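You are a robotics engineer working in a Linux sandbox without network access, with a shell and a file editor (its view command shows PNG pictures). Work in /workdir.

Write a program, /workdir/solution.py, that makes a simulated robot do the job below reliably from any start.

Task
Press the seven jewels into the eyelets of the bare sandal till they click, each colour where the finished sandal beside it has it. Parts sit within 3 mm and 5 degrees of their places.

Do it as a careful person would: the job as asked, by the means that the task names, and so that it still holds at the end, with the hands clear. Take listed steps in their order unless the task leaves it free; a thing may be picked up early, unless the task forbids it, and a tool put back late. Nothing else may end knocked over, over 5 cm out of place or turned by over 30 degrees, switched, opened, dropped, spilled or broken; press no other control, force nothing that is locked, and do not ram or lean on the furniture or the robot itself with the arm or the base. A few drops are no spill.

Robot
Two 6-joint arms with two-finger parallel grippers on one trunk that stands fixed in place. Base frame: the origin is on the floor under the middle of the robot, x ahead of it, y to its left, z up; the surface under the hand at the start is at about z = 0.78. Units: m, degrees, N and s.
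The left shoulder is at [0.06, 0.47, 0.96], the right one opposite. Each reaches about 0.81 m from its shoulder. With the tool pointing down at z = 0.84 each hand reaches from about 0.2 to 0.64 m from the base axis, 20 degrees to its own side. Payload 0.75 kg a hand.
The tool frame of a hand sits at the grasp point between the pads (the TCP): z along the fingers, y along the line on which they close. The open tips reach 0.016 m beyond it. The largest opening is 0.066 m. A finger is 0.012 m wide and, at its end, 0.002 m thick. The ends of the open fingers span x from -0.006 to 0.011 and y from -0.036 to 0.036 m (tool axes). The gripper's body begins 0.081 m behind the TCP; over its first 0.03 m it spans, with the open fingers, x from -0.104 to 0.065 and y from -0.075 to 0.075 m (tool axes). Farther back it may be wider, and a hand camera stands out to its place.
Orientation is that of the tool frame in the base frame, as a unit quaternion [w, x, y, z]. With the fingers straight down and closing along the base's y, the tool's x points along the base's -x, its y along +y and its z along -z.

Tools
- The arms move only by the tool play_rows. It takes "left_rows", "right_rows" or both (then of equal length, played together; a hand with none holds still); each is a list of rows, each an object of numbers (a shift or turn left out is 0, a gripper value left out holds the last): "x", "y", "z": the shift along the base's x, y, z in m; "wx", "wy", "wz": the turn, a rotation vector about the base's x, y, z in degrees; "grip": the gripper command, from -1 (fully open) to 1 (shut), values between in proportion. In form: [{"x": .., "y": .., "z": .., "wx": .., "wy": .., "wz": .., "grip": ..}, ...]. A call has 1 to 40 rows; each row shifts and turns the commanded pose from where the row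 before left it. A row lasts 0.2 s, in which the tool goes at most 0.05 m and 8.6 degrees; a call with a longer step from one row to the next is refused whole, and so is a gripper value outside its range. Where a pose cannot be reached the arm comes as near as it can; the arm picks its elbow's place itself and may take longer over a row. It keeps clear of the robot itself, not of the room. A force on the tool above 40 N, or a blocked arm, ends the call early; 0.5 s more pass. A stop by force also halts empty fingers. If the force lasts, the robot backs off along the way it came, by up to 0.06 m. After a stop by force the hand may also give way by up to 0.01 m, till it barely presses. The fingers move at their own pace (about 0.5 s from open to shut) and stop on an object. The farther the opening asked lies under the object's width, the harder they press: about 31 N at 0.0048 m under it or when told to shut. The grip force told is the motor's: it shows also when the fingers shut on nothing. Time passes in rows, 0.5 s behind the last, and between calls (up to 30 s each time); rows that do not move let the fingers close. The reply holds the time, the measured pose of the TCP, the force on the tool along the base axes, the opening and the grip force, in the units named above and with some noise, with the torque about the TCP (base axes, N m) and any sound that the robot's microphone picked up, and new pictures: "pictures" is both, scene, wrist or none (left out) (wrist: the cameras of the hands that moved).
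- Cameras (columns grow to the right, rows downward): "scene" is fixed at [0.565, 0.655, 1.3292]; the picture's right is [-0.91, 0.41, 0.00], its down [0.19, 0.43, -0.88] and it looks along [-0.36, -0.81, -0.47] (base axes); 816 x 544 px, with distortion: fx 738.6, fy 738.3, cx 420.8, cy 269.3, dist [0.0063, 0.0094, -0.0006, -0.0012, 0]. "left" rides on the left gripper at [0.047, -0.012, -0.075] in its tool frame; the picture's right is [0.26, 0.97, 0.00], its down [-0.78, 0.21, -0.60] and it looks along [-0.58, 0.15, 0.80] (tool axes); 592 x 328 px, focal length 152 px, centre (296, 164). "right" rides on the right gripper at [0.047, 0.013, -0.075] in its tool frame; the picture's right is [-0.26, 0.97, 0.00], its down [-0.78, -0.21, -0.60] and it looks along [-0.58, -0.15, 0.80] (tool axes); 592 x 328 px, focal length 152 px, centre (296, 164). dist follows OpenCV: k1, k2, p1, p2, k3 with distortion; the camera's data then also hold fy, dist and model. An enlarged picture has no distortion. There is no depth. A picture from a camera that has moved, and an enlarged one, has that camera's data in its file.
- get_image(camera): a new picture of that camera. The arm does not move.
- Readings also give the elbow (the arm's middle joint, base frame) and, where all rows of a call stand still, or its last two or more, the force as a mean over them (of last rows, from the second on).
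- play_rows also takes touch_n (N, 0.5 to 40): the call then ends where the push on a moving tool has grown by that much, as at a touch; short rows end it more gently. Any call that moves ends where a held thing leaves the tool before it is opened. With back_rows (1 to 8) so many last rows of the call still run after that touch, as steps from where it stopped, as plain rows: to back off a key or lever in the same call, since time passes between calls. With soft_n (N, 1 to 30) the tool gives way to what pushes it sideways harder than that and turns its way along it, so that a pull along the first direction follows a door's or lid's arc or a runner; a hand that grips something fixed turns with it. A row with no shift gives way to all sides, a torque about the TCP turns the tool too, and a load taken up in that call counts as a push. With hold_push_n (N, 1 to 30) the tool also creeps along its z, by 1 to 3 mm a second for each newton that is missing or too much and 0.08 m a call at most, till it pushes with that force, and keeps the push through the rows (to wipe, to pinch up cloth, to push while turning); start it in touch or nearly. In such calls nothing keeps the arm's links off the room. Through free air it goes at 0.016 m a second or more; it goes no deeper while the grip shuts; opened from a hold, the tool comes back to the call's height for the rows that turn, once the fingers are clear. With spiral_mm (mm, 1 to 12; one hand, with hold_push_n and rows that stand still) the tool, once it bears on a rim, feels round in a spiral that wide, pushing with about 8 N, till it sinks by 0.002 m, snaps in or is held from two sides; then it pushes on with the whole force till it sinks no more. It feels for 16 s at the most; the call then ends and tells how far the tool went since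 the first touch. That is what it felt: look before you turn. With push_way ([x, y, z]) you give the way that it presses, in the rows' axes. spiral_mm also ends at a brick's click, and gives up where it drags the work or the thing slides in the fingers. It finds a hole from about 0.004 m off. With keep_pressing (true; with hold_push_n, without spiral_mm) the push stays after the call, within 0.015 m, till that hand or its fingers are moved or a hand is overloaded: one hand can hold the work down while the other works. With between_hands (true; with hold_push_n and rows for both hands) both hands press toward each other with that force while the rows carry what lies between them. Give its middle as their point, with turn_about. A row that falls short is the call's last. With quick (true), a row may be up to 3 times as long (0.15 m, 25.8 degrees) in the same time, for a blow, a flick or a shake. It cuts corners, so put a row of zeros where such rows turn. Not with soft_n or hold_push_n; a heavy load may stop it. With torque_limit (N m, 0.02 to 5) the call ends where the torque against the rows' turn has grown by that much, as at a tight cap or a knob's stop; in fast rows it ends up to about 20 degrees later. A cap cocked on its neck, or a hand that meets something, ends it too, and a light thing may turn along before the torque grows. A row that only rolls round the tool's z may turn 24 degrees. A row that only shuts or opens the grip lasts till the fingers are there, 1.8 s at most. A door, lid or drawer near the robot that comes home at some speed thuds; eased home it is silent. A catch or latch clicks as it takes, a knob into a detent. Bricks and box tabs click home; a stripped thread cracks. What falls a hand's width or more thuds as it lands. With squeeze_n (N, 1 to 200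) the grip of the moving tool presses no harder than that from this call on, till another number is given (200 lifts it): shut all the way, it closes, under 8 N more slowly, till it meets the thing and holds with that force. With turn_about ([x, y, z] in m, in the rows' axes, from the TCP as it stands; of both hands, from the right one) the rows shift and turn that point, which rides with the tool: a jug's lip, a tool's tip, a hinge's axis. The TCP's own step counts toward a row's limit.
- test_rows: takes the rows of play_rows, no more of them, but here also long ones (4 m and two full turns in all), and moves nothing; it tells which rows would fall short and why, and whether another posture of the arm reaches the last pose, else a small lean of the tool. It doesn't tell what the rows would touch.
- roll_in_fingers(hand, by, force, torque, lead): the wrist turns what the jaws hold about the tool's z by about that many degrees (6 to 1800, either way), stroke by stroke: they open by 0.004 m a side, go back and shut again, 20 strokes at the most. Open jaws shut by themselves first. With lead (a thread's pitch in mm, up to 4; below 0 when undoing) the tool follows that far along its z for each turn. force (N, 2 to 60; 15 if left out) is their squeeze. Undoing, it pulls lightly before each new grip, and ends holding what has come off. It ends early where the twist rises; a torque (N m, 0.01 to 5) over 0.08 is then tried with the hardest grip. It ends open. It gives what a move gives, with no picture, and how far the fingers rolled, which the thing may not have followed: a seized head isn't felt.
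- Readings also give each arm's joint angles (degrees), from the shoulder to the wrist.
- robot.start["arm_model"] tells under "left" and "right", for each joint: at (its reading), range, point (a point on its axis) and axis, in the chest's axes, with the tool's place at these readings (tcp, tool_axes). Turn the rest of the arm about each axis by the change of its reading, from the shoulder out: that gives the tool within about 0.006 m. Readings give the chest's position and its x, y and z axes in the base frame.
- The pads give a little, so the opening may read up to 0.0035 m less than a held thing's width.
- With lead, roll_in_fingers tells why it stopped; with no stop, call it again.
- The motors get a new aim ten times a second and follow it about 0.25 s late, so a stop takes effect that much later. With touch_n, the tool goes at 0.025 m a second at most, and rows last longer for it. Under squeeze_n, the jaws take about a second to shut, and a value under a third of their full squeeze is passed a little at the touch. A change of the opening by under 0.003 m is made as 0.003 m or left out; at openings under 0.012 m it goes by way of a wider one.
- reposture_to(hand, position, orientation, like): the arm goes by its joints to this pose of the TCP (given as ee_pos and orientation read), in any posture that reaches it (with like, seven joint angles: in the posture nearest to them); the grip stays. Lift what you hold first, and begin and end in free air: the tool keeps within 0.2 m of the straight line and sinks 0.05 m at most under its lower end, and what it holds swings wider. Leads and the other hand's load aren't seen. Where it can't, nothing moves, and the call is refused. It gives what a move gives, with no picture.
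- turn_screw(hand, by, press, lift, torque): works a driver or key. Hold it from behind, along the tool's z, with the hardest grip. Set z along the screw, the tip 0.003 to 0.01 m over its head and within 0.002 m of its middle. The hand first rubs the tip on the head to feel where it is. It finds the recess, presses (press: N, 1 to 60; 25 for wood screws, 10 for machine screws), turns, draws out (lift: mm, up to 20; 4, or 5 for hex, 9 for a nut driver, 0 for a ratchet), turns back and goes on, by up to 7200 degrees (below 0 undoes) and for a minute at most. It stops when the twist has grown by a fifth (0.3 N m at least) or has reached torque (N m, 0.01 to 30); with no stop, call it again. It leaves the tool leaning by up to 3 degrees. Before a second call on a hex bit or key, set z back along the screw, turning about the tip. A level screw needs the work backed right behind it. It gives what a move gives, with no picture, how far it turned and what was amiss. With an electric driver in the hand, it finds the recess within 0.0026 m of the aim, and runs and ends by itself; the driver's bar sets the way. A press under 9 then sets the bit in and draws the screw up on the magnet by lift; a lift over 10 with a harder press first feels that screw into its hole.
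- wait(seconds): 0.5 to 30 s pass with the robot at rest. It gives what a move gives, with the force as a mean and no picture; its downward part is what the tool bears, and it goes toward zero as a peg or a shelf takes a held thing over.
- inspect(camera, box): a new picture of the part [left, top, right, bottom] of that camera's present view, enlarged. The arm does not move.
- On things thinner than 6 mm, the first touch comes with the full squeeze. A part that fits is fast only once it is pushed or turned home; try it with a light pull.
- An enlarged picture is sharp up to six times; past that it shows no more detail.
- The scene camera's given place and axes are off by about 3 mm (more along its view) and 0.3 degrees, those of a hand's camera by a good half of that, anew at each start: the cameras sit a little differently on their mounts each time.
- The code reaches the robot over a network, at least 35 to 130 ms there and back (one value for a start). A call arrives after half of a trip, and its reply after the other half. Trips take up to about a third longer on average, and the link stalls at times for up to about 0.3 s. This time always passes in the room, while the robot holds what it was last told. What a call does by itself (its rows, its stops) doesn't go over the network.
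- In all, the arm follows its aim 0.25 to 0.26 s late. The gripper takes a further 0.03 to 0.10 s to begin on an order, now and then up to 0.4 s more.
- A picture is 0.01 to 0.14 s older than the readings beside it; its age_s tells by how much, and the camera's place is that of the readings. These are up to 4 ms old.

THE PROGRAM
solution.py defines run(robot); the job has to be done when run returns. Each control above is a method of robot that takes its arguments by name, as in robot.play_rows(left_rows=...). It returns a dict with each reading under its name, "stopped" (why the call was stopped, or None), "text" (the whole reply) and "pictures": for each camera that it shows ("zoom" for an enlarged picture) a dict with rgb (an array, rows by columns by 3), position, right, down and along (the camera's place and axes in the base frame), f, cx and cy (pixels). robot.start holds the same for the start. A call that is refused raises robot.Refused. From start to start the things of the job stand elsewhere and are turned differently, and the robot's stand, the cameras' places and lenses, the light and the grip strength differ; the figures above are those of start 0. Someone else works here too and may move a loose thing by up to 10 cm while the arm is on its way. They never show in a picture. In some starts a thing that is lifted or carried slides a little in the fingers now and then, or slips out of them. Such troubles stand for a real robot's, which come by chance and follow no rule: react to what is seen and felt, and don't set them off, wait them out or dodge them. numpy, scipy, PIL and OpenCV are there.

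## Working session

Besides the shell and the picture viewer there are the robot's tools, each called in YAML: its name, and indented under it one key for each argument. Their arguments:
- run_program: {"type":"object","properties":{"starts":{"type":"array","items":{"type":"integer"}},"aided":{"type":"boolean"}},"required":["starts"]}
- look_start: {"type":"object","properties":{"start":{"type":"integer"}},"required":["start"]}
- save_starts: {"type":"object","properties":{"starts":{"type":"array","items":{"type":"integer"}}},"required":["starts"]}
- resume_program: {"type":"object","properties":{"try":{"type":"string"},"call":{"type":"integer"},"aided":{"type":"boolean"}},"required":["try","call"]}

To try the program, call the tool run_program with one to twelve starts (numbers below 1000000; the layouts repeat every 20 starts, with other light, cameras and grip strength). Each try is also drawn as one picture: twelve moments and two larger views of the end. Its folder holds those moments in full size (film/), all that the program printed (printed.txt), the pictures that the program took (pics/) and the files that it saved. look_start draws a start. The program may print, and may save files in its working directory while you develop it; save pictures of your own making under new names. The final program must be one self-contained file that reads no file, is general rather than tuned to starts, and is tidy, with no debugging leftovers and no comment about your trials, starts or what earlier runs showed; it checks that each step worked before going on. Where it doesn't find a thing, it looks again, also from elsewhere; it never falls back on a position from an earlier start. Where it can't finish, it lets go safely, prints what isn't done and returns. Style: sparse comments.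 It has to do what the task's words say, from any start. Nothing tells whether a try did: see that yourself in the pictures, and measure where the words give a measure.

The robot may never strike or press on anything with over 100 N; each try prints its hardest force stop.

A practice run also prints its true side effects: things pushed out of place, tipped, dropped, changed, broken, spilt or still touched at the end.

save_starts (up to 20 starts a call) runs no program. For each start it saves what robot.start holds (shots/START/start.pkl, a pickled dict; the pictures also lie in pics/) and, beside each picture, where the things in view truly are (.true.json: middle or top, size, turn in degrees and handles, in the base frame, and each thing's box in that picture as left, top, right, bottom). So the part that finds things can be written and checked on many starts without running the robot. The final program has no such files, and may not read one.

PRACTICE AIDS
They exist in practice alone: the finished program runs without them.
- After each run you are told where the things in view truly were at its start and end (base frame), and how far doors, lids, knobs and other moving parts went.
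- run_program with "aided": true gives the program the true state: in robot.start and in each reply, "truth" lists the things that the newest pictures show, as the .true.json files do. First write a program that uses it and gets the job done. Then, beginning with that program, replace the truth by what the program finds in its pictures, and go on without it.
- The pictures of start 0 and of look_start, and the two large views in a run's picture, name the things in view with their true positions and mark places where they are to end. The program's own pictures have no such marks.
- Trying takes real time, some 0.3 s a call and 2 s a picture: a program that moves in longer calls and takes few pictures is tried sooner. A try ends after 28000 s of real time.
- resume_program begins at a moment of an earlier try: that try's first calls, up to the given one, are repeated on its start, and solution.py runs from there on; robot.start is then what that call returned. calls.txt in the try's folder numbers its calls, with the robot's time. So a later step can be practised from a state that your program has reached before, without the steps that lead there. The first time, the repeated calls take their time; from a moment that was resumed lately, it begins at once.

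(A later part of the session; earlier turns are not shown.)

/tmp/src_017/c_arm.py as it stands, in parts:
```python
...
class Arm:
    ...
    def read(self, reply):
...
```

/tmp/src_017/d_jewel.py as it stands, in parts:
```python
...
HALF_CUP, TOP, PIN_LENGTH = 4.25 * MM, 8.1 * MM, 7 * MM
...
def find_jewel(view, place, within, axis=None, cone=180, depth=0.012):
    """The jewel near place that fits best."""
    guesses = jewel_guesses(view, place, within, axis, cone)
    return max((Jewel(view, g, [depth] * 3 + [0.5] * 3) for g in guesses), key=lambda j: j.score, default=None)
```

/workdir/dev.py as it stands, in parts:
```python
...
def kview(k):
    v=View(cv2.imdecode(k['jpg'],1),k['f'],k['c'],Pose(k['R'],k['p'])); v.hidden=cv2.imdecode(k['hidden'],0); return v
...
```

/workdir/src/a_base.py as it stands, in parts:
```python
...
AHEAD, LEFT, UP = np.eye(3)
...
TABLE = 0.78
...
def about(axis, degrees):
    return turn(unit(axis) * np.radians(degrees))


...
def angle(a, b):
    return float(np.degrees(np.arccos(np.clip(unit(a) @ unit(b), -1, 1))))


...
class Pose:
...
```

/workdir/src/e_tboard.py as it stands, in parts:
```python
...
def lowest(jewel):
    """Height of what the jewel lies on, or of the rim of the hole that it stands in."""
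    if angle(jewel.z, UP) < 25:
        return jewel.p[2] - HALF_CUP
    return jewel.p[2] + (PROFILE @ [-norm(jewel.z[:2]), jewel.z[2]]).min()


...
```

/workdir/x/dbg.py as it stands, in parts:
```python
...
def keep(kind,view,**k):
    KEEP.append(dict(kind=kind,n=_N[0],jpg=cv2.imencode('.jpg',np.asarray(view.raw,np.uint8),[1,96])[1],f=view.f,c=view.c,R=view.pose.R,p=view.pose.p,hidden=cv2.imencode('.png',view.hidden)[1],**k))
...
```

View /workdir/v/m.png

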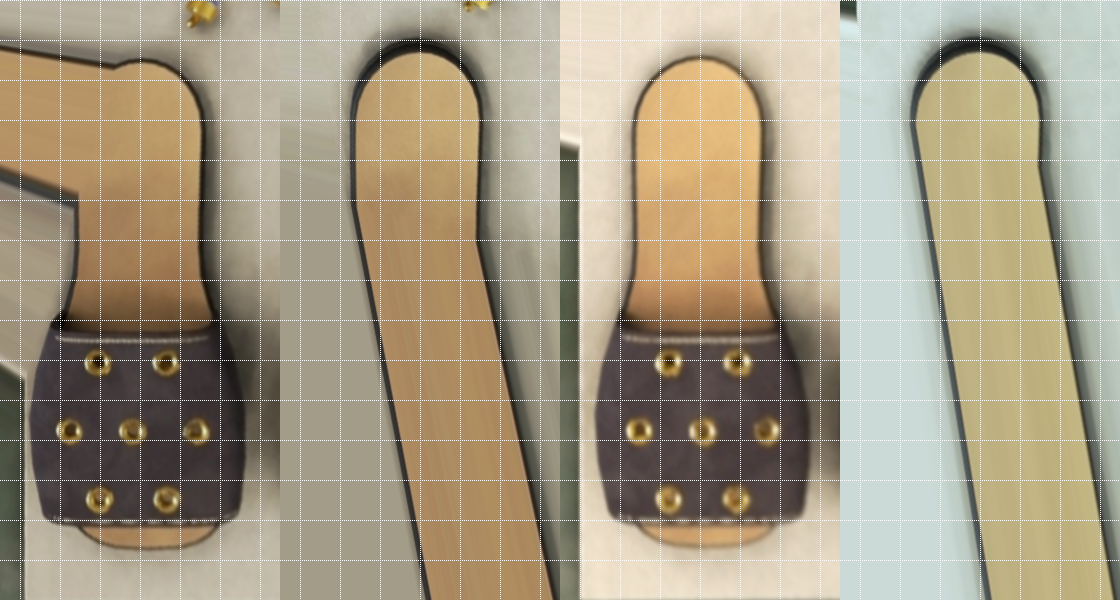

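```bash
cd /workdir && cat > ds.py <<'E'
exec(open('dev.py').read())
import re
D=[]
for d in sorted(glob.glob('/workdir/runs/018_*')):
    K={k['n']:k for k in pickle.load(open(d+'/keep.pkl','rb')) if k['kind']=='jewel'}; cur='';last=None
    for l in open(d+'/log.txt'):
        m=re.match(r'\s*\d+\s+[\d.]+ ([A-Z_]{3,})',l)
        if m: cur=m[1]
        m=re.search(r' n(\d+) jewel.*local \[(.*?)\]',l)
        if m:
            k=K[int(m[1])]; k['step']=cur; k['run']=d.split('start')[1]; k['local']=np.array(m[2].split(),float); D.append(k)
pickle.dump(D,open('/tmp/ds.pkl','wb'))
import collections; print(collections.Counter(k['step'] for k in D))
E
python3 ds.py; cat > je.py <<'E'
exec(open('dev.py').read())
import multiprocessing as mp
D=pickle.load(open('/tmp/ds.pkl','rb'))
S=[k for k in D if k['step']=='PICK' and k['Jp'][2]<.83][::int(sys.argv[1])]
old=len(sys.argv)>2
def one(k):
    if old: return k['JR'],k['Jp'],k['score'],0
    cv2.setNumThreads(1); t=time.process_time()
    J=find_jewel(kview(k),k['place'],k['within'],k['axis'],k['cone'],resting=True)
    return J.pose.R,J.pose.p,J.score,time.process_time()-t
with mp.Pool(2) as p: R=p.map(one,S)
rows=[]
for k,(Rm,p,s,t) in zip(S,R):
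    j=Pose(Rm,p); tilt=angle(j.z,UP); st=min((0,50,90,122,144,180),key=lambda a:abs(a-tilt))
    low=lowest(Pose(about(LEFT,st),p)) if st else p[2]-HALF_CUP
    rows.append((int(k['run']),k['local'][2],st,tilt-st,(low-TABLE)*1e3,s,t))
A=np.array(rows); pickle.dump((S,R,A),open('/tmp/je.pkl','wb'))
for name,sel in(('far',A[:,1]>75),('mid',(A[:,1]<75)&(A[:,1]>36)),('near',A[:,1]<36)):
    for nm,s2 in(('lying',A[:,2]==90),('up',A[:,2]==0),('down',A[:,2]>100)):
        a=A[sel&s2]
        if not len(a): continue
        e=a[:,4]-np.clip(np.round(a[:,4]/12),0,2)*12
        print('%-4s %-5s n%3d  dz p10/50/90 %5.1f %5.1f %5.1f  |dz|>3.5: %2.0f%%  |dtilt| p50/90 %4.1f %4.1f  score p10/50 %.2f %.2f <.52: %d'%(name,nm,len(a),*np.percentile(e,[10,50,90]),100*np.mean(abs(e)>3.5),*np.percentile(abs(a[:,3]),[50,90]),*np.percentile(a[:,5],[10,50]),(a[:,5]<.52).sum()))
print('t',A[:,6].mean())
E
python3 je.py 3 old
```

```text
Counter({'PICK': 1515, 'HAND_OVER': 795, 'FETCH': 121, 'SET_JEWEL': 119, 'LAY': 87})
far  lying n 88  dz p10/50/90 -18.3 -10.1  -2.2  |dz|>3.5: 89%  |dtilt| p50/90  2.1  6.3  score p10/50 0.75 0.81 <.52: 1
far  up    n 16  dz p10/50/90  -3.3   2.0   5.5  |dz|>3.5: 50%  |dtilt| p50/90  8.7 16.3  score p10/50 -0.10 0.42 <.52: 12
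far  down  n 16  dz p10/50/90 -16.2  -4.7  -1.0  |dz|>3.5: 75%  |dtilt| p50/90  6.1 10.8  score p10/50 0.77 0.83 <.52: 0
mid  lying n 74  dz p10/50/90 -10.0  -3.6   0.2  |dz|>3.5: 54%  |dtilt| p50/90  2.1  5.2  score p10/50 0.65 0.73 <.52: 3
mid  up    n  7  dz p10/50/90  -1.6  -0.7   4.0  |dz|>3.5: 14%  |dtilt| p50/90  2.3  5.6  score p10/50 0.82 0.89 <.52: 0
mid  down  n 20  dz p10/50/90  -6.0  -2.5   1.4  |dz|>3.5: 40%  |dtilt| p50/90  3.7 12.5  score p10/50 0.61 0.82 <.52: 1
near lying n221  dz p10/50/90  -6.7  -1.2   1.1  |dz|>3.5: 29%  |dtilt| p50/90  1.7  5.2  score p10/50 0.65 0.81 <.52: 4
near up    n  9  dz p10/50/90  -1.7   0.4   1.7  |dz|>3.5:  0%  |dtilt| p50/90  2.7  5.2  score p10/50 0.74 0.80 <.52: 0
near down  n 43  dz p10/50/90  -5.4  -1.5   3.3  |dz|>3.5: 37%  |dtilt| p50/90  3.1 14.3  score p10/50 0.58 0.84 <.52: 2
t 0.0
```

```bash
cd /workdir && ls && wc -l src/*.py && cat build.py
```

```text
a1.py
a2.py
a3.py
a4.py
a5.py
a6.py
build.py
ctx.py
dev.py
ds.py
e1.py
e2.py
e3.py
e4.py
exlib.py
fv.py
j1.py
j2.py
j3.py
j4.py
je.py
kin.py
lg.py
ly.py
mont.py
of.py
p1.py
p2.py
pics
r1.py
r2.py
runs
s1.py
shots
sm.py
solution.py
src
start0
t.py
t2.py
v
x
  102 src/a_base.py
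  216 src/b_view.py
  155 src/c_arm.py
  129 src/d_jewel.py
  104 src/e_strap.py
   80 src/e_tboard.py
  183 src/f_hand.py
  111 src/g_plan.py
  394 src/h_job.py
    4 src/z_run.py
 1478 total
import glob,sys
s=''.join(open(f).read() for f in sorted(glob.glob('/workdir/src/*.py')) if len(sys.argv)<2 or 'z_' not in f)
if len(sys.argv)>1: s+='\n\n'+open('/workdir/x/lib.py').read()+''.join('\n\n'+open(f).read() for f in sys.argv[1:])
compile(s,'solution','exec')
open('/workdir/solution.py','w').write(s)
```

```bash
cd /workdir && cat src/a_base.py src/b_view.py src/c_arm.py src/d_jewel.py
```

```text
import contextlib
import copy
import functools
import itertools

import cv2
import numpy as np
from scipy.optimize import least_squares
from scipy.spatial.transform import Rotation

MM = 1e-3
AHEAD, LEFT, UP = np.eye(3)
DOWN = np.diag([-1.0, 1.0, -1.0])
TABLE = 0.78


class Failed(Exception):
    """A step did not work."""


class NotFound(Failed):
    """A search all over the table was in vain."""


def unit(v):
    v = np.asarray(v, float)
    return v / np.maximum(np.linalg.norm(v, axis=-1, keepdims=True), 1e-12)


def norm(v):
    return float(np.linalg.norm(v))


def cross(a, b):
    return np.array([a[1] * b[2] - a[2] * b[1], a[2] * b[0] - a[0] * b[2], a[0] * b[1] - a[1] * b[0]])


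def turn(w):
    return cv2.Rodrigues(np.array(w, float))[0]


def about(axis, degrees):
    return turn(unit(axis) * np.radians(degrees))


def turn_of(R):
    return Rotation.from_matrix(R).as_rotvec()


def angle(a, b):
    return float(np.degrees(np.arccos(np.clip(unit(a) @ unit(b), -1, 1))))


def turn_onto(a, b):
    """Smallest rotation that takes direction a to direction b."""
    w = cross(unit(a), unit(b))
    return about(w if norm(w) > 1e-9 else frame_along(a)[:, 0], angle(a, b))


def frame_along(z, x_hint=None):
    z = unit(z)
    if x_hint is None or norm(cross(z, x_hint)) < 1e-6:
        x_hint = np.eye(3)[np.argmin(np.abs(z))]
    y = unit(cross(z, x_hint))
    return np.column_stack([cross(y, z), y, z])


class Pose:
    def __init__(self, R=np.eye(3), p=(0, 0, 0)):
        self.R, self.p = np.array(R, float), np.array(p, float)

    def __call__(self, points):
        return np.asarray(points) @ self.R.T + self.p

    def __mul__(self, other):
        return Pose(self.R @ other.R, self(other.p))

    def inv(self):
        return Pose(self.R.T, -self.R.T @ self.p)

    def shifted(self, d):
        return Pose(self.R, self.p + d)

    def to(self, other):
        """Shift and rotation vector that lead to the other pose."""
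        return np.r_[other.p - self.p, turn_of(other.R @ self.R.T)]

    def moved(self, step):
        return Pose(turn(step[3:]) @ self.R, self.p + step[:3])

    @property
    def z(self):
        return self.R[:, 2]


def level(pose):
    return Pose(turn_onto(pose.z, UP) @ pose.R, pose.p)


def pose_of_picture(pic):
    R = np.column_stack([pic["right"], pic["down"], pic["along"]])
    return Pose(Rotation.from_matrix(R).as_matrix(), pic["position"])


# ---------------------------------------------------------------- pictures

CONTRAST = np.array([[0.15, 0.15, 0.08], [0.8, -0.8, 0.0], [0.4, 0.4, -0.8]], np.float32)


class View:
    """A picture with its camera's pose, and a mask of what the own fingers hide."""

    def __init__(self, rgb, f, centre, pose):
        self.raw, self.f, self.c, self.pose = rgb, float(f), np.array(centre, float), pose
        self.rgb = cv2.GaussianBlur(rgb.astype(np.float32), (0, 0), 0.7)
        self.size = np.array(rgb.shape[1::-1])
        self.hidden = np.zeros(rgb.shape[:2], np.uint8)

    def project(self, X):
        d = (np.asarray(X) - self.pose.p) @ self.pose.R
        return d[..., :2] / np.maximum(d[..., 2:], 1e-4) * self.f + self.c

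    def depth(self, X):
        return (np.asarray(X) - self.pose.p) @ self.pose.z

    def ray(self, uv):
        d = (np.asarray(uv, float) - self.c) / self.f
        return unit(np.concatenate([d, np.ones_like(d[..., :1])], -1) @ self.pose.R.T)

    def on_level(self, uv, z):
        d = self.ray(uv)
        return self.pose.p + d * (z - self.pose.p[2]) / np.minimum(d[..., 2:], -0.05)

    def sample(self, uv, image=None):
        uv = np.asarray(uv, np.float32) - 0.5
        flat = uv if uv.ndim == 3 else uv.reshape(1, -1, 2)
        out = cv2.remap(self.rgb if image is None else image, flat, None, cv2.INTER_LINEAR,
                        borderMode=cv2.BORDER_REPLICATE)
        return out if uv.ndim == 3 else out[0]

    def sees(self, uv, margin=2):
        inside = ((uv > margin) & (uv < self.size - margin)).all(-1)
        ij = np.clip(uv, 0, self.size - 1).astype(int)
        return inside & (self.hidden[ij[..., 1], ij[..., 0]] == 0)

    def hide(self, corners, margin=1.0 * MM):
        hull = cv2.convexHull(np.clip(self.project(corners), -2e4, 2e4).astype(np.int32))
        cv2.fillConvexPoly(self.hidden, hull, 1)
        cv2.polylines(self.hidden, [hull], True, 1, int(2 * margin * self.f / max(self.depth(corners).max(), 0.02)) + 1)

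    def warped(self, homography, size):
        """Picture and mask of what is unseen, for a mapping from new pixels to own ones."""
        half = np.array([[1, 0, 0.5], [0, 1, 0.5], [0, 0, 1]])
        H = np.linalg.inv(half) @ homography @ half
        flags = cv2.INTER_LINEAR | cv2.WARP_INVERSE_MAP
        rgb = cv2.warpPerspective(self.rgb, H, size, flags=flags, borderMode=cv2.BORDER_REPLICATE)
        return rgb, cv2.warpPerspective(self.hidden, H, size, flags=flags, borderValue=1)

    def matrix(self):
        return np.array([[self.f, 0, self.c[0]], [0, self.f, self.c[1]], [0, 0, 1]])

    def facing(self, X, metres_a_pixel, side):
        """The surroundings of X as a camera pointed straight at it would show them."""
        d = X - self.pose.p
        pose = Pose(frame_along(d, self.pose.R[:, 0]), self.pose.p)
        f = norm(d) / metres_a_pixel
        K = np.array([[f, 0, side / 2], [0, f, side / 2], [0, 0, 1]])
        shrink = self.f / self.depth(X) * metres_a_pixel
        source = self
        if shrink > 1.5:
            source = View(cv2.GaussianBlur(self.rgb, (0, 0), 0.35 * shrink), self.f, self.c, self.pose)
            source.hidden = self.hidden
        rgb, hidden = source.warped(self.matrix() @ self.pose.R.T @ pose.R @ np.linalg.inv(K), (side, side))
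        out = View(rgb, f, (side / 2, side / 2), pose)
        out.rgb, out.hidden = rgb, hidden
        return out

    def plan(self, z, corner, metres_a_pixel, size):
        """Top view of the level z; columns run along x and rows along y."""
        M = np.array([[metres_a_pixel, 0, corner[0]], [0, metres_a_pixel, corner[1]], [0, 0, z]])
        M[:, 2] -= self.pose.p
        rgb, hidden = self.warped(self.matrix() @ self.pose.R.T @ M, size)
        j, i = np.meshgrid(np.arange(size[0]), np.arange(size[1]))
        ahead = self.pose.z @ M
        return rgb, (hidden > 0) | (ahead[0] * j + ahead[1] * i + ahead[2] < 0.02)


def nearest_edges(view, X, tangent, reach):
    """For outline points: pixel, normal, offset of the best colour edge along it, and its strength."""
    uv = view.project(X)
    t = unit(view.project(X + 1e-4 * tangent) - uv)
    n = np.column_stack([-t[:, 1], t[:, 0]])
    step = max(0.5, reach / 10)
    s = np.arange(-reach - step, reach + 1.01 * step, step)
    at = uv[:, None] + n[:, None] * s[None, :, None]
    gap = max(0.75, 0.7 * step) * n[:, None]
    side = 1.2 * t[:, None]
    a = view.sample(at + gap + side) + view.sample(at + gap - side)
    b = view.sample(at - gap + side) + view.sample(at - gap - side)
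    light = (a + b).mean(axis=(1, 2))[:, None] / 4 + 40
    g = np.linalg.norm((a - b) @ CONTRAST.T, axis=2) / 2 / light
    peak = (g[:, 1:-1] >= g[:, :-2]) & (g[:, 1:-1] >= g[:, 2:])
    k = 1 + np.argmax(peak * np.sqrt(g[:, 1:-1]) * np.exp(-0.7 * (s[1:-1] / reach) ** 2), axis=1)
    i = np.arange(len(X))
    lo, mid, hi = g[i, k - 1], g[i, k], g[i, k + 1]
    offset = s[k] + step * np.clip(0.5 * (lo - hi) / np.minimum(lo - 2 * mid + hi, -1e-6), -1, 1)
    strength = mid * peak[i, k - 1] * view.sees(uv) * view.sees(uv + n * offset[:, None])
    return uv, n, offset, strength


def fit_outline(view, outline, pose, spread, reaches, prior=None):
    """Rigid pose whose outline lies on the picture's edges, and the share of it that does.

    outline(eye) gives points, tangents and weights as seen from eye in the model's frame;
    spread holds the six standard deviations around the prior pose, in the base's axes."""
    prior = prior or pose
    stiff = np.diag(1 / np.asarray(spread, float) ** 2)
    for reach in reaches:
        X, T, w = outline(pose.inv()(view.pose.p))
        X = pose(X)
        uv, n, offset, strength = nearest_edges(view, X, T @ pose.R.T, reach)
        d = (X - view.pose.p) @ view.pose.R
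        lift = np.column_stack([n, -(n * d[:, :2]).sum(1) / d[:, 2]]) * (view.f / d[:, 2:]) @ view.pose.R.T
        J = np.hstack([lift, np.cross(X - pose.p, lift)])
        w = w * np.clip(strength / 0.06, 0, 1)
        back = pose.to(prior)
        step = np.zeros(6)
        for width in (reach, 0.5 * reach, 0.3 * reach):
            width = max(width, 0.7)
            k = w / (1 + ((offset - J @ step) / width) ** 2) ** 2 / max(1.0, 0.1 * reach ** 2)
            step = np.linalg.solve(J.T @ (k[:, None] * J) + stiff, J.T @ (k * offset) + stiff @ back)
        pose = pose.moved(step)
    return pose, support(view, outline, pose)


def support(view, outline, pose, least=0.4):
    """Share of the outline in sight that lies on edges; less in sight than least counts against it."""
    X, T, w = outline(pose.inv()(view.pose.p))
    uv, _, offset, strength = nearest_edges(view, pose(X), T @ pose.R.T, 2.5)
    seen = w * view.sees(uv)
    good = np.clip(strength / 0.06, 0, 1) / (1 + (offset / 1.2) ** 4)
    return float((seen * good).sum() / max(seen.sum(), least * w.sum()))


SECTORS = 8


def sector_of(tangents):
    return np.round(np.arctan2(tangents[:, 0], -tangents[:, 1]) / np.pi * SECTORS).astype(int) % SECTORS


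def edge_sectors(rgb, hidden):
    """Strength of edges, by the direction across them."""
    tone = rgb @ CONTRAST.T / (cv2.blur(rgb.mean(2), (9, 9))[..., None] + 40)
    gx, gy = cv2.Sobel(tone, -1, 1, 0) / 4, cv2.Sobel(tone, -1, 0, 1) / 4
    xx, yy, xy = (gx * gx).sum(2), (gy * gy).sum(2), (gx * gy).sum(2)
    strength, across = np.sqrt(xx + yy), 0.5 * np.arctan2(2 * xy, xx - yy)
    strength = strength / (strength + 0.06) * (strength > 0.8 * cv2.blur(strength, (5, 5)))
    return [np.where(hidden, 0.25, strength * np.cos(across - k * np.pi / SECTORS) ** 8).astype(np.float32)
            for k in range(SECTORS)]


def shifted(image, d):
    return cv2.warpAffine(image, np.float32([[1, 0, -d[0]], [0, 1, -d[1]]]), image.shape[::-1])


def fit_parts(view, parts, guess, within, spread):
    """Pose of a rigid thing whose separate parts, given by parts(eye), are each sought first."""
    pieces = parts(guess.inv()(view.pose.p))
    centres = np.array([X.mean(0) for X, _, _ in pieces])
    pixel, reach = 0.5 * MM, int(within / 0.5e-3) + 8
    near = view.facing(guess(centres.mean(0)), pixel, 2 * (reach + 130))
    edges = edge_sectors(near.rgb, near.hidden > 0)
    maps = []
    for X, T, _ in pieces:
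        uv = near.project(guess(X))
        sectors = sector_of(near.project(guess(X + 1e-4 * T)) - uv)
        corners = np.clip(uv, reach, near.size - reach - 1).astype(int) - reach
        maps.append(sum(edges[s][v:v + 2 * reach + 1, u:u + 2 * reach + 1] for (u, v), s in zip(corners, sectors)) / len(X))
    loose = [cv2.GaussianBlur(cv2.dilate(m, np.ones((5, 5))), (0, 0), 1) for m in maps]
    spots = near.project(guess(centres))
    arms = spots - spots.mean(0)
    options = []
    for roll in np.unique(np.round(np.linspace(-2, 2, 9) * spread[5], 2)):
        for growth in np.linspace(-1.3, 1.3, 7) * within / view.depth(guess.p):
            moves = growth * arms + roll * arms[:, ::-1] * [-1, 1]
            _, score, _, at = cv2.minMaxLoc(sum(shifted(m, d) for m, d in zip(loose, moves)))
            options.append((score, at + moves))
    found, trust = [], []
    v, u = np.mgrid[:2 * reach + 1, :2 * reach + 1]
    for m, spot, at in zip(maps, spots, max(options, key=lambda option: option[0])[1]):
        _, score, _, peak = cv2.minMaxLoc(m * (np.hypot(u - at[0], v - at[1]) < 5))
        found.append(spot + peak - reach)
        trust.append(max(score - 0.27, 0.0) * 4)

    def misfit(step):
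        gaps = (near.project(guess.moved(step)(centres)) - found) * np.array(trust)[:, None]
        return np.r_[gaps.ravel(), step / spread]

    pose = guess.moved(least_squares(misfit, np.zeros(6), loss="soft_l1", x_scale=spread).x)
    reaches = [max(2.0, r * MM * view.f / view.depth(pose.p)) for r in (1.2, 1.0, 0.7, 0.5, 0.4)]
    return fit_outline(view, lambda eye: joined(parts(eye)), pose, spread, reaches, guess)


def circle(centre, radius, count):
    a = np.arange(count) * 2 * np.pi / count
    ring = np.column_stack([np.cos(a), np.sin(a), 0 * a])
    return centre + radius * ring, np.column_stack([-ring[:, 1], ring[:, 0], 0 * a]), np.ones(count)


def line(a, b, count):
    a, b = np.asarray(a, float), np.asarray(b, float)
    s = (np.arange(count)[:, None] + 0.5) / count
    return a + s * (b - a), np.tile(unit(b - a), (count, 1)), np.ones(count)


def joined(parts):
    return tuple(np.concatenate(column) for column in zip(*parts))


# ---------------------------------------------------------------- arms

JOINTS = [0, 1, 3, 4, 5, 6]
FULL_OPENING = 0.066


class Chain:
    """Kinematics of one arm."""

    def __init__(self, model, chest):
        self.at = np.radians(np.array(model["at"])[JOINTS])
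        self.range = np.radians(np.array(model["range"])[JOINTS])
        self.points = chest(np.array(model["point"])[JOINTS])
        self.axes = unit(np.array(model["axis"])[JOINTS]) @ chest.R.T
        self.tool = chest * Pose(Rotation.from_matrix(np.array(model["tool_axes"]).T).as_matrix(), model["tcp"])
        self.shoulder = self.points[1]

    def forward(self, q):
        R, t, points, axes = np.eye(3), np.zeros(3), [], []
        for point, axis, change in zip(self.points, self.axes, q - self.at):
            points.append(R @ point + t)
            axes.append(R @ axis)
            R = R @ turn(axis * change)
            t = points[-1] - R @ point
        pose = Pose(R, t) * self.tool
        return pose, np.vstack([np.cross(axes, pose.p - np.array(points)).T, np.transpose(axes)])

    def inverse(self, pose, q):
        """Joint angles for the pose, found from q on, and what remains of the way."""
        q = np.array(q, float)
        for _ in range(40):
            now, J = self.forward(q)
            miss = now.to(pose)
            if np.abs(miss).max() < 1e-6:
                break
            step = np.linalg.solve(J.T @ J + (1e-7 + 0.01 * miss @ miss) * np.eye(6), J.T @ miss)
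            q += step / max(1.0, np.abs(step).max() / 0.5)
        return q, norm(miss)

    def posture(self, pose):
        """Elbow-up joint angles for the pose, or None if it is not well within reach."""
        wrist = pose.p - 0.2 * pose.z - self.shoulder
        if norm(wrist) > 0.66:
            return None
        before = self.tool.p - 0.2 * self.tool.z - self.shoulder
        swing = np.arctan2(wrist[1], wrist[0]) - np.arctan2(before[1], before[0])
        q = np.array([self.at[0] + swing * self.axes[0, 2], 0.3, 1.3, 0.0, 1.3, 0.0])
        now = self.forward(q)[0]
        roll = turn_of(now.R.T @ turn_onto(pose.z, now.z) @ pose.R)[2]
        q[5] = roll * np.sign(self.axes[5] @ self.tool.z)
        q, miss = self.inverse(pose, q)
        q[3:] = (q[3:] + np.pi) % (2 * np.pi) - np.pi
        if q[4] < 0:
            q[3:] = q[3] - np.pi * np.sign(q[3]), -q[4], q[5] - np.pi * np.sign(q[5])
        inside = (q > self.range[:, 0] + 0.12).all() and (q < self.range[:, 1] - 0.08).all()
        return q if miss < 1e-4 and inside and q[2] > np.radians(30) and q[4] > np.radians(12) else None


class Arm:
    """Moves one arm exactly, by leading each joint's command by what its friction holds back."""

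    def __init__(self, robot, side):
        start = robot.start
        self.robot, self.side = robot, side
        self.chain = Chain(start["arm_model"][side], Pose(np.array(start["chest axes"]).T, start["chest position"]))
        self.lead, self.heard = np.zeros(6), ""
        self.read(start)

    def read(self, reply):
        w, x, y, z = reply[self.side + "_orientation"]
        self.pose = Pose(Rotation.from_quat([x, y, z, w]).as_matrix(), reply[self.side + "_ee_pos"])
        q = np.radians(np.array(reply[self.side + "_joint angles"])[JOINTS])
        model, J = self.chain.forward(q)
        weight = np.array([9.0, 9.0, 9.0, 1.0, 1.0, 1.0])
        self.q = q + np.linalg.solve(J.T @ (weight[:, None] * J) + np.eye(6), J.T @ (weight * model.to(self.pose)))
        self.width = reply[self.side + "_gripper_width"]
        self.heard += str(reply.get("heard", ""))
        self.force = np.array(reply.get(self.side + "_mean force", reply[self.side + "_contact_force"]))

    def slack(self):
        out = norm((self.pose.p - self.chain.shoulder)[:2])
        return np.radians([0.13, 0.2 + 1.1 * out, 0.42, 0.17, 0.25, 0.1])

    def play(self, poses, grip=None, rest=0, **options):
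        rows = []
        for a, b in zip(poses, poses[1:]):
            step = a.to(b)
            parts = int(max(norm(step[:3]) / 0.049, np.degrees(norm(step[3:])) / 8.5)) + 1
            values = np.r_[step[:3], np.degrees(step[3:])] / parts
            rows += [dict(zip(("x", "y", "z", "wx", "wy", "wz"), map(float, values))) for _ in range(parts)]
        rows += [{} for _ in range(rest)]
        if grip is not None:
            rows[0]["grip"] = float(grip)
        for k in range(0, len(rows), 40):
            reply = self.robot.play_rows(**{self.side + "_rows": rows[k:k + 40]}, **options)
            self.read(reply)
            if reply["stopped"]:
                break
        return reply["stopped"]

    def near_posture(self, goal):
        """Joint angles for a goal close by; joints that hardly need to move are left where they stick."""
        q = self.chain.inverse(goal, self.q)[0]
        stays = np.abs(q - self.q) < np.radians([0.05, 0.05, 0.6, 0.1, 0.05, 0.4])
        J = self.chain.forward(q)[1] * np.array([1, 1, 1, 0.03, 0.03, 0.03])[:, None]
        back = (self.q - q) * stays
        free = J * ~stays
        return q + back - np.linalg.solve(free.T @ free + 1e-5 * np.eye(6), free.T @ J @ back)

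    def move(self, goal, pace=0.035, rest=1):
        way = self.pose.to(goal)
        q0, q1 = self.q, self.chain.posture(goal)
        if q1 is None or (norm(way[:3]) < 0.1 and norm(way[3:]) < 0.5):
            q1 = self.near_posture(goal)
        p0, p1 = self.chain.forward(q0)[0].p, self.chain.forward(q1)[0].p
        count = int(max(norm(p1 - p0) / pace, np.abs(q1 - q0).max() / 0.13)) + 1
        track = [q0]
        for s in np.r_[np.arange(1, count), count - 0.35, count - 0.1, count] / count:
            q = q0 + s * (q1 - q0)
            track.append(self.chain.inverse(Pose(self.chain.forward(q)[0].R, p0 + s * (p1 - p0)), q)[0])
        slack, lead = self.slack(), self.lead
        aims = [q0 + lead]
        for before, q in zip(track, track[1:]):
            lead = np.clip(lead + 40 * (q - before), -slack, slack)
            if len(aims) == 1:
                aims.append(q0 + 0.5 * (self.lead + lead))
            aims.append(q + lead)
        stopped = self.play([self.chain.forward(q)[0] for q in aims], rest=rest)
        self.lead = np.clip(aims[-1] - self.q, -slack, slack) if norm(q1 - q0) < 0.05 else lead
        if stopped:
            self.lead = np.zeros(6)
            raise Failed(f"the {self.side} arm was stopped ({stopped})")

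    def shift(self, step, pace=0.035):
        self.move(self.pose.shifted(step), pace)

    def travel(self, goal, clear=TABLE + 0.115):
        """Goes to the goal at a height that clears the sandals."""
        for pose in (self.pose, goal):
            if pose.p[2] < clear - 0.005:
                self.move(pose.shifted(UP * (clear - pose.p[2])))
        self.move(goal)

    def strain(self, pose):
        """How awkward the pose is: a stretched arm is inexact, and the wrist must keep room to turn."""
        q = self.chain.posture(pose)
        if q is None:
            return np.inf
        q = np.degrees(q)
        return 2 * max(0, 58 - q[2]) + 2 * max(0, abs(q[5]) - 160) + max(0, 25 - q[4]) + max(0, abs(q[3]) - 100)

    def push(self, force, way, seconds):
        self.play([], rest=round(seconds / 0.2), hold_push_n=force, push_way=[float(c) for c in way])


# ---------------------------------------------------------------- jewels

# Radius and height of a jewel from the pin's tip to the stone's top, about the middle of its brass cup.
PROFILE = MM * np.array([(0, -11.25), (1.3, -11.25), (2.4, -9.85), (2.4, -8.75), (2.1, -8.25), (2.1, -4.25),
                         (7.3, -4.25), (8, -3.55), (8, 4.25), (6.9, 4.25), (6.6, 6.3), (4.2, 8.1), (0, 8.1)])
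RIM, STONE = 8, 9
HALF_CUP, TOP, PIN_LENGTH = 4.25 * MM, 8.1 * MM, 7 * MM


def radius_at(z):
    return np.interp(z, PROFILE[:, 1] + 1e-8 * np.arange(len(PROFILE)), PROFILE[:, 0], left=-1, right=-1)


def jewel_outline(eye):
    """Edges of a jewel that show from eye."""
    far, azimuth = np.hypot(eye[0], eye[1]), np.arctan2(eye[1], eye[0])
    run = np.diff(PROFILE, axis=0)
    normal = unit(np.column_stack([run[:, 1], -run[:, 0]]))
    level = normal[:, 0] * PROFILE[:-1, 0] + normal[:, 1] * (PROFILE[:-1, 1] - eye[2])
    parts = []
    for k, (r, z) in enumerate(PROFILE[1:-1], 1):
        X, T, w = circle((0, 0, z), r, int(r / 0.13e-3))
        towards = X[:, :2] @ eye[:2] / r
        below, above = normal[k - 1, 0] * towards > level[k - 1], normal[k, 0] * towards > level[k]
        keep = (below | above) if k == STONE or (k == RIM and eye[2] < z) else below != above
        parts.append((X[keep], T[keep], w[keep]))
    for k in np.flatnonzero(np.abs(level) < normal[:, 0] * far):
        for sign in (-1, 1):
            a = azimuth + sign * np.arccos(level[k] / (normal[k, 0] * far))
            ends = PROFILE[k:k + 2, [0, 0, 1]] * [np.cos(a), np.sin(a), 1]
            parts.append(line(*ends, int(norm(run[k]) / 0.8e-3 + 0.7)))
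    X, T, w = joined(parts)
    path = X[:, None] + unit(eye - X)[:, None] * MM * np.arange(1, 20, 1.3)[:, None]
    shown = ~(np.hypot(path[..., 0], path[..., 1]) < radius_at(path[..., 2]) - 0.15 * MM).any(1)
    return X[shown], T[shown], w[shown]


def jewel_faces(eye, points):
    """What the lines of sight through these points meet first: 0 nothing, 1 brass, 2 the stone."""
    path = points[:, None] - unit(eye - points)[:, None] * MM * np.arange(-13, 13, 0.4)[:, None]
    inside = np.hypot(path[..., 0], path[..., 1]) < radius_at(path[..., 2])
    height = path[np.arange(len(points)), inside.argmax(1), 2]
    return inside.any(1) * (1 + (height > PROFILE[STONE, 1]))


def brass_map(rgb):
    r, g, b = np.moveaxis(np.log(rgb + 6), -1, 0)
    return np.clip((g - b - 0.25) / 0.8, 0, 1) * np.clip((r - g + 0.12) / 0.12, 0, 1)


GRAIN, STAMP = 0.7 * MM, 41


@functools.lru_cache(maxsize=None)
def jewel_stamps():
    """Look of a jewel for axes spread evenly round a camera: axis, brass filter, edge pixels and their sectors."""
    stamps = []
    grid = (np.mgrid[:STAMP, :STAMP][::-1].reshape(2, -1).T - STAMP // 2) * GRAIN
    for tilt in np.radians(np.arange(0, 181, 18)):
        count = max(1, round(24 * np.sin(tilt)))
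        R = about([0, 1, 0], np.degrees(tilt))
        eye = np.array([0, 0, -0.15]) @ R
        faces = jewel_faces(eye, np.column_stack([grid, np.zeros(len(grid))]) @ R).reshape(STAMP, STAMP)
        brass, stone = (faces == 1) * 1.0, (faces == 2) * 1.0
        around = cv2.dilate(brass + stone, np.ones((7, 7))) - brass + stone
        weights = (brass / brass.sum() - around / around.sum()).astype(np.float32)
        X, T, _ = jewel_outline(eye)
        for roll in np.arange(count) * 360 / count:
            Q = about(UP, roll) @ R
            x, t = X[::2] @ Q.T, T[::2] @ Q.T
            pixels = np.round(x[:, :2] * 0.15 / (0.15 + x[:, 2:]) / GRAIN).astype(int) + STAMP // 2
            spin = cv2.getRotationMatrix2D((STAMP // 2, STAMP // 2), -roll, 1)
            stamps.append((Q[:, 2], cv2.warpAffine(weights, spin, (STAMP, STAMP)), pixels, sector_of(t)))
    return stamps


def jewel_guesses(view, place, within, axis=None, cone=180, count=7):
    """Rough poses of a jewel near place, the likeliest first."""
    span = 2 * int(within / GRAIN) + 1
    near = view.facing(place, GRAIN, span + STAMP - 1)
    hidden = near.hidden > 0
    brass = np.where(hidden, 0.2, brass_map(near.rgb)).astype(np.float32)
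    edges = edge_sectors(near.rgb, hidden)
    found = []
    for direction, weights, pixels, sectors in jewel_stamps():
        direction = near.pose.R @ direction
        if axis is None or angle(direction, axis) < cone:
            score = sum(edges[s][v:v + span, u:u + span] for (u, v), s in zip(pixels, sectors)) / len(pixels)
            _, best, _, at = cv2.minMaxLoc(score + 0.6 * cv2.matchTemplate(brass, weights, cv2.TM_CCORR))
            spot = near.pose.p + near.ray(np.array(at) + STAMP / 2) * norm(place - near.pose.p)
            found.append((best, Pose(frame_along(direction), spot)))
    picked = []
    for score, pose in sorted(found, key=lambda item: -item[0]):
        if len(picked) < count and all(angle(pose.z, p.z) > 20 or norm(pose.p - p.p) > 5 * MM for _, p in picked):
            picked.append((score, pose))
    return [pose for score, pose in picked if score > 0.7 * picked[0][0]]


class Jewel:
    """A jewel's pose as one picture shows it, with how well it fits and its stone's tone."""

    def __init__(self, view, guess, spread, prior=None):
        pixel = max(norm(guess.p - view.pose.p) / view.f, 0.2 * MM)
        near = view.facing(guess.p, pixel, 2 * int(0.02 / pixel))
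        reaches = [max(2.0, r * MM / pixel) for r in (2.2, 1.8, 1.4, 1.0, 0.8, 0.6, 0.4, 0.4)]
        self.pose, self.fit = fit_outline(near, jewel_outline, guess, spread, reaches, prior)
        self.eye = view.pose.p
        grid = np.mgrid[-14:14.1:0.7, -14:14.1:0.7].reshape(2, -1).T * MM
        points = self.pose.p + grid @ near.pose.R[:, :2].T
        faces = jewel_faces(self.pose.inv()(self.eye), self.pose.inv()(points))
        uv = near.project(points)
        rgb, seen = near.sample(uv), near.sees(uv)
        brass = brass_map(rgb)
        cup, stone = seen & (faces == 1), seen & (faces == 2)
        shown = float(seen[faces > 0].mean()) if faces.any() else 0.0
        self.tone = np.median(rgb[stone], axis=0) if stone.sum() > 40 else None
        pale = (1 - np.clip(2 * brass[cup], 0, 1)).sum()
        wrong = max(0.3 * pale, 1.5 * pale - 0.4 * cup.sum()) + np.clip(2 * brass[stone] - 0.6, 0, 1).sum()
        self.score = self.fit - wrong / max(cup.sum() + stone.sum(), 1) - max(0.0, 0.6 - shown)
        if pale > 0.75 * cup.sum() - 5:
            self.score -= 0.3


def find_jewel(view, place, within, axis=None, cone=180, depth=0.012):
    """The jewel near place that fits best."""
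    guesses = jewel_guesses(view, place, within, axis, cone)
    return max((Jewel(view, g, [depth] * 3 + [0.5] * 3) for g in guesses), key=lambda j: j.score, default=None)
```

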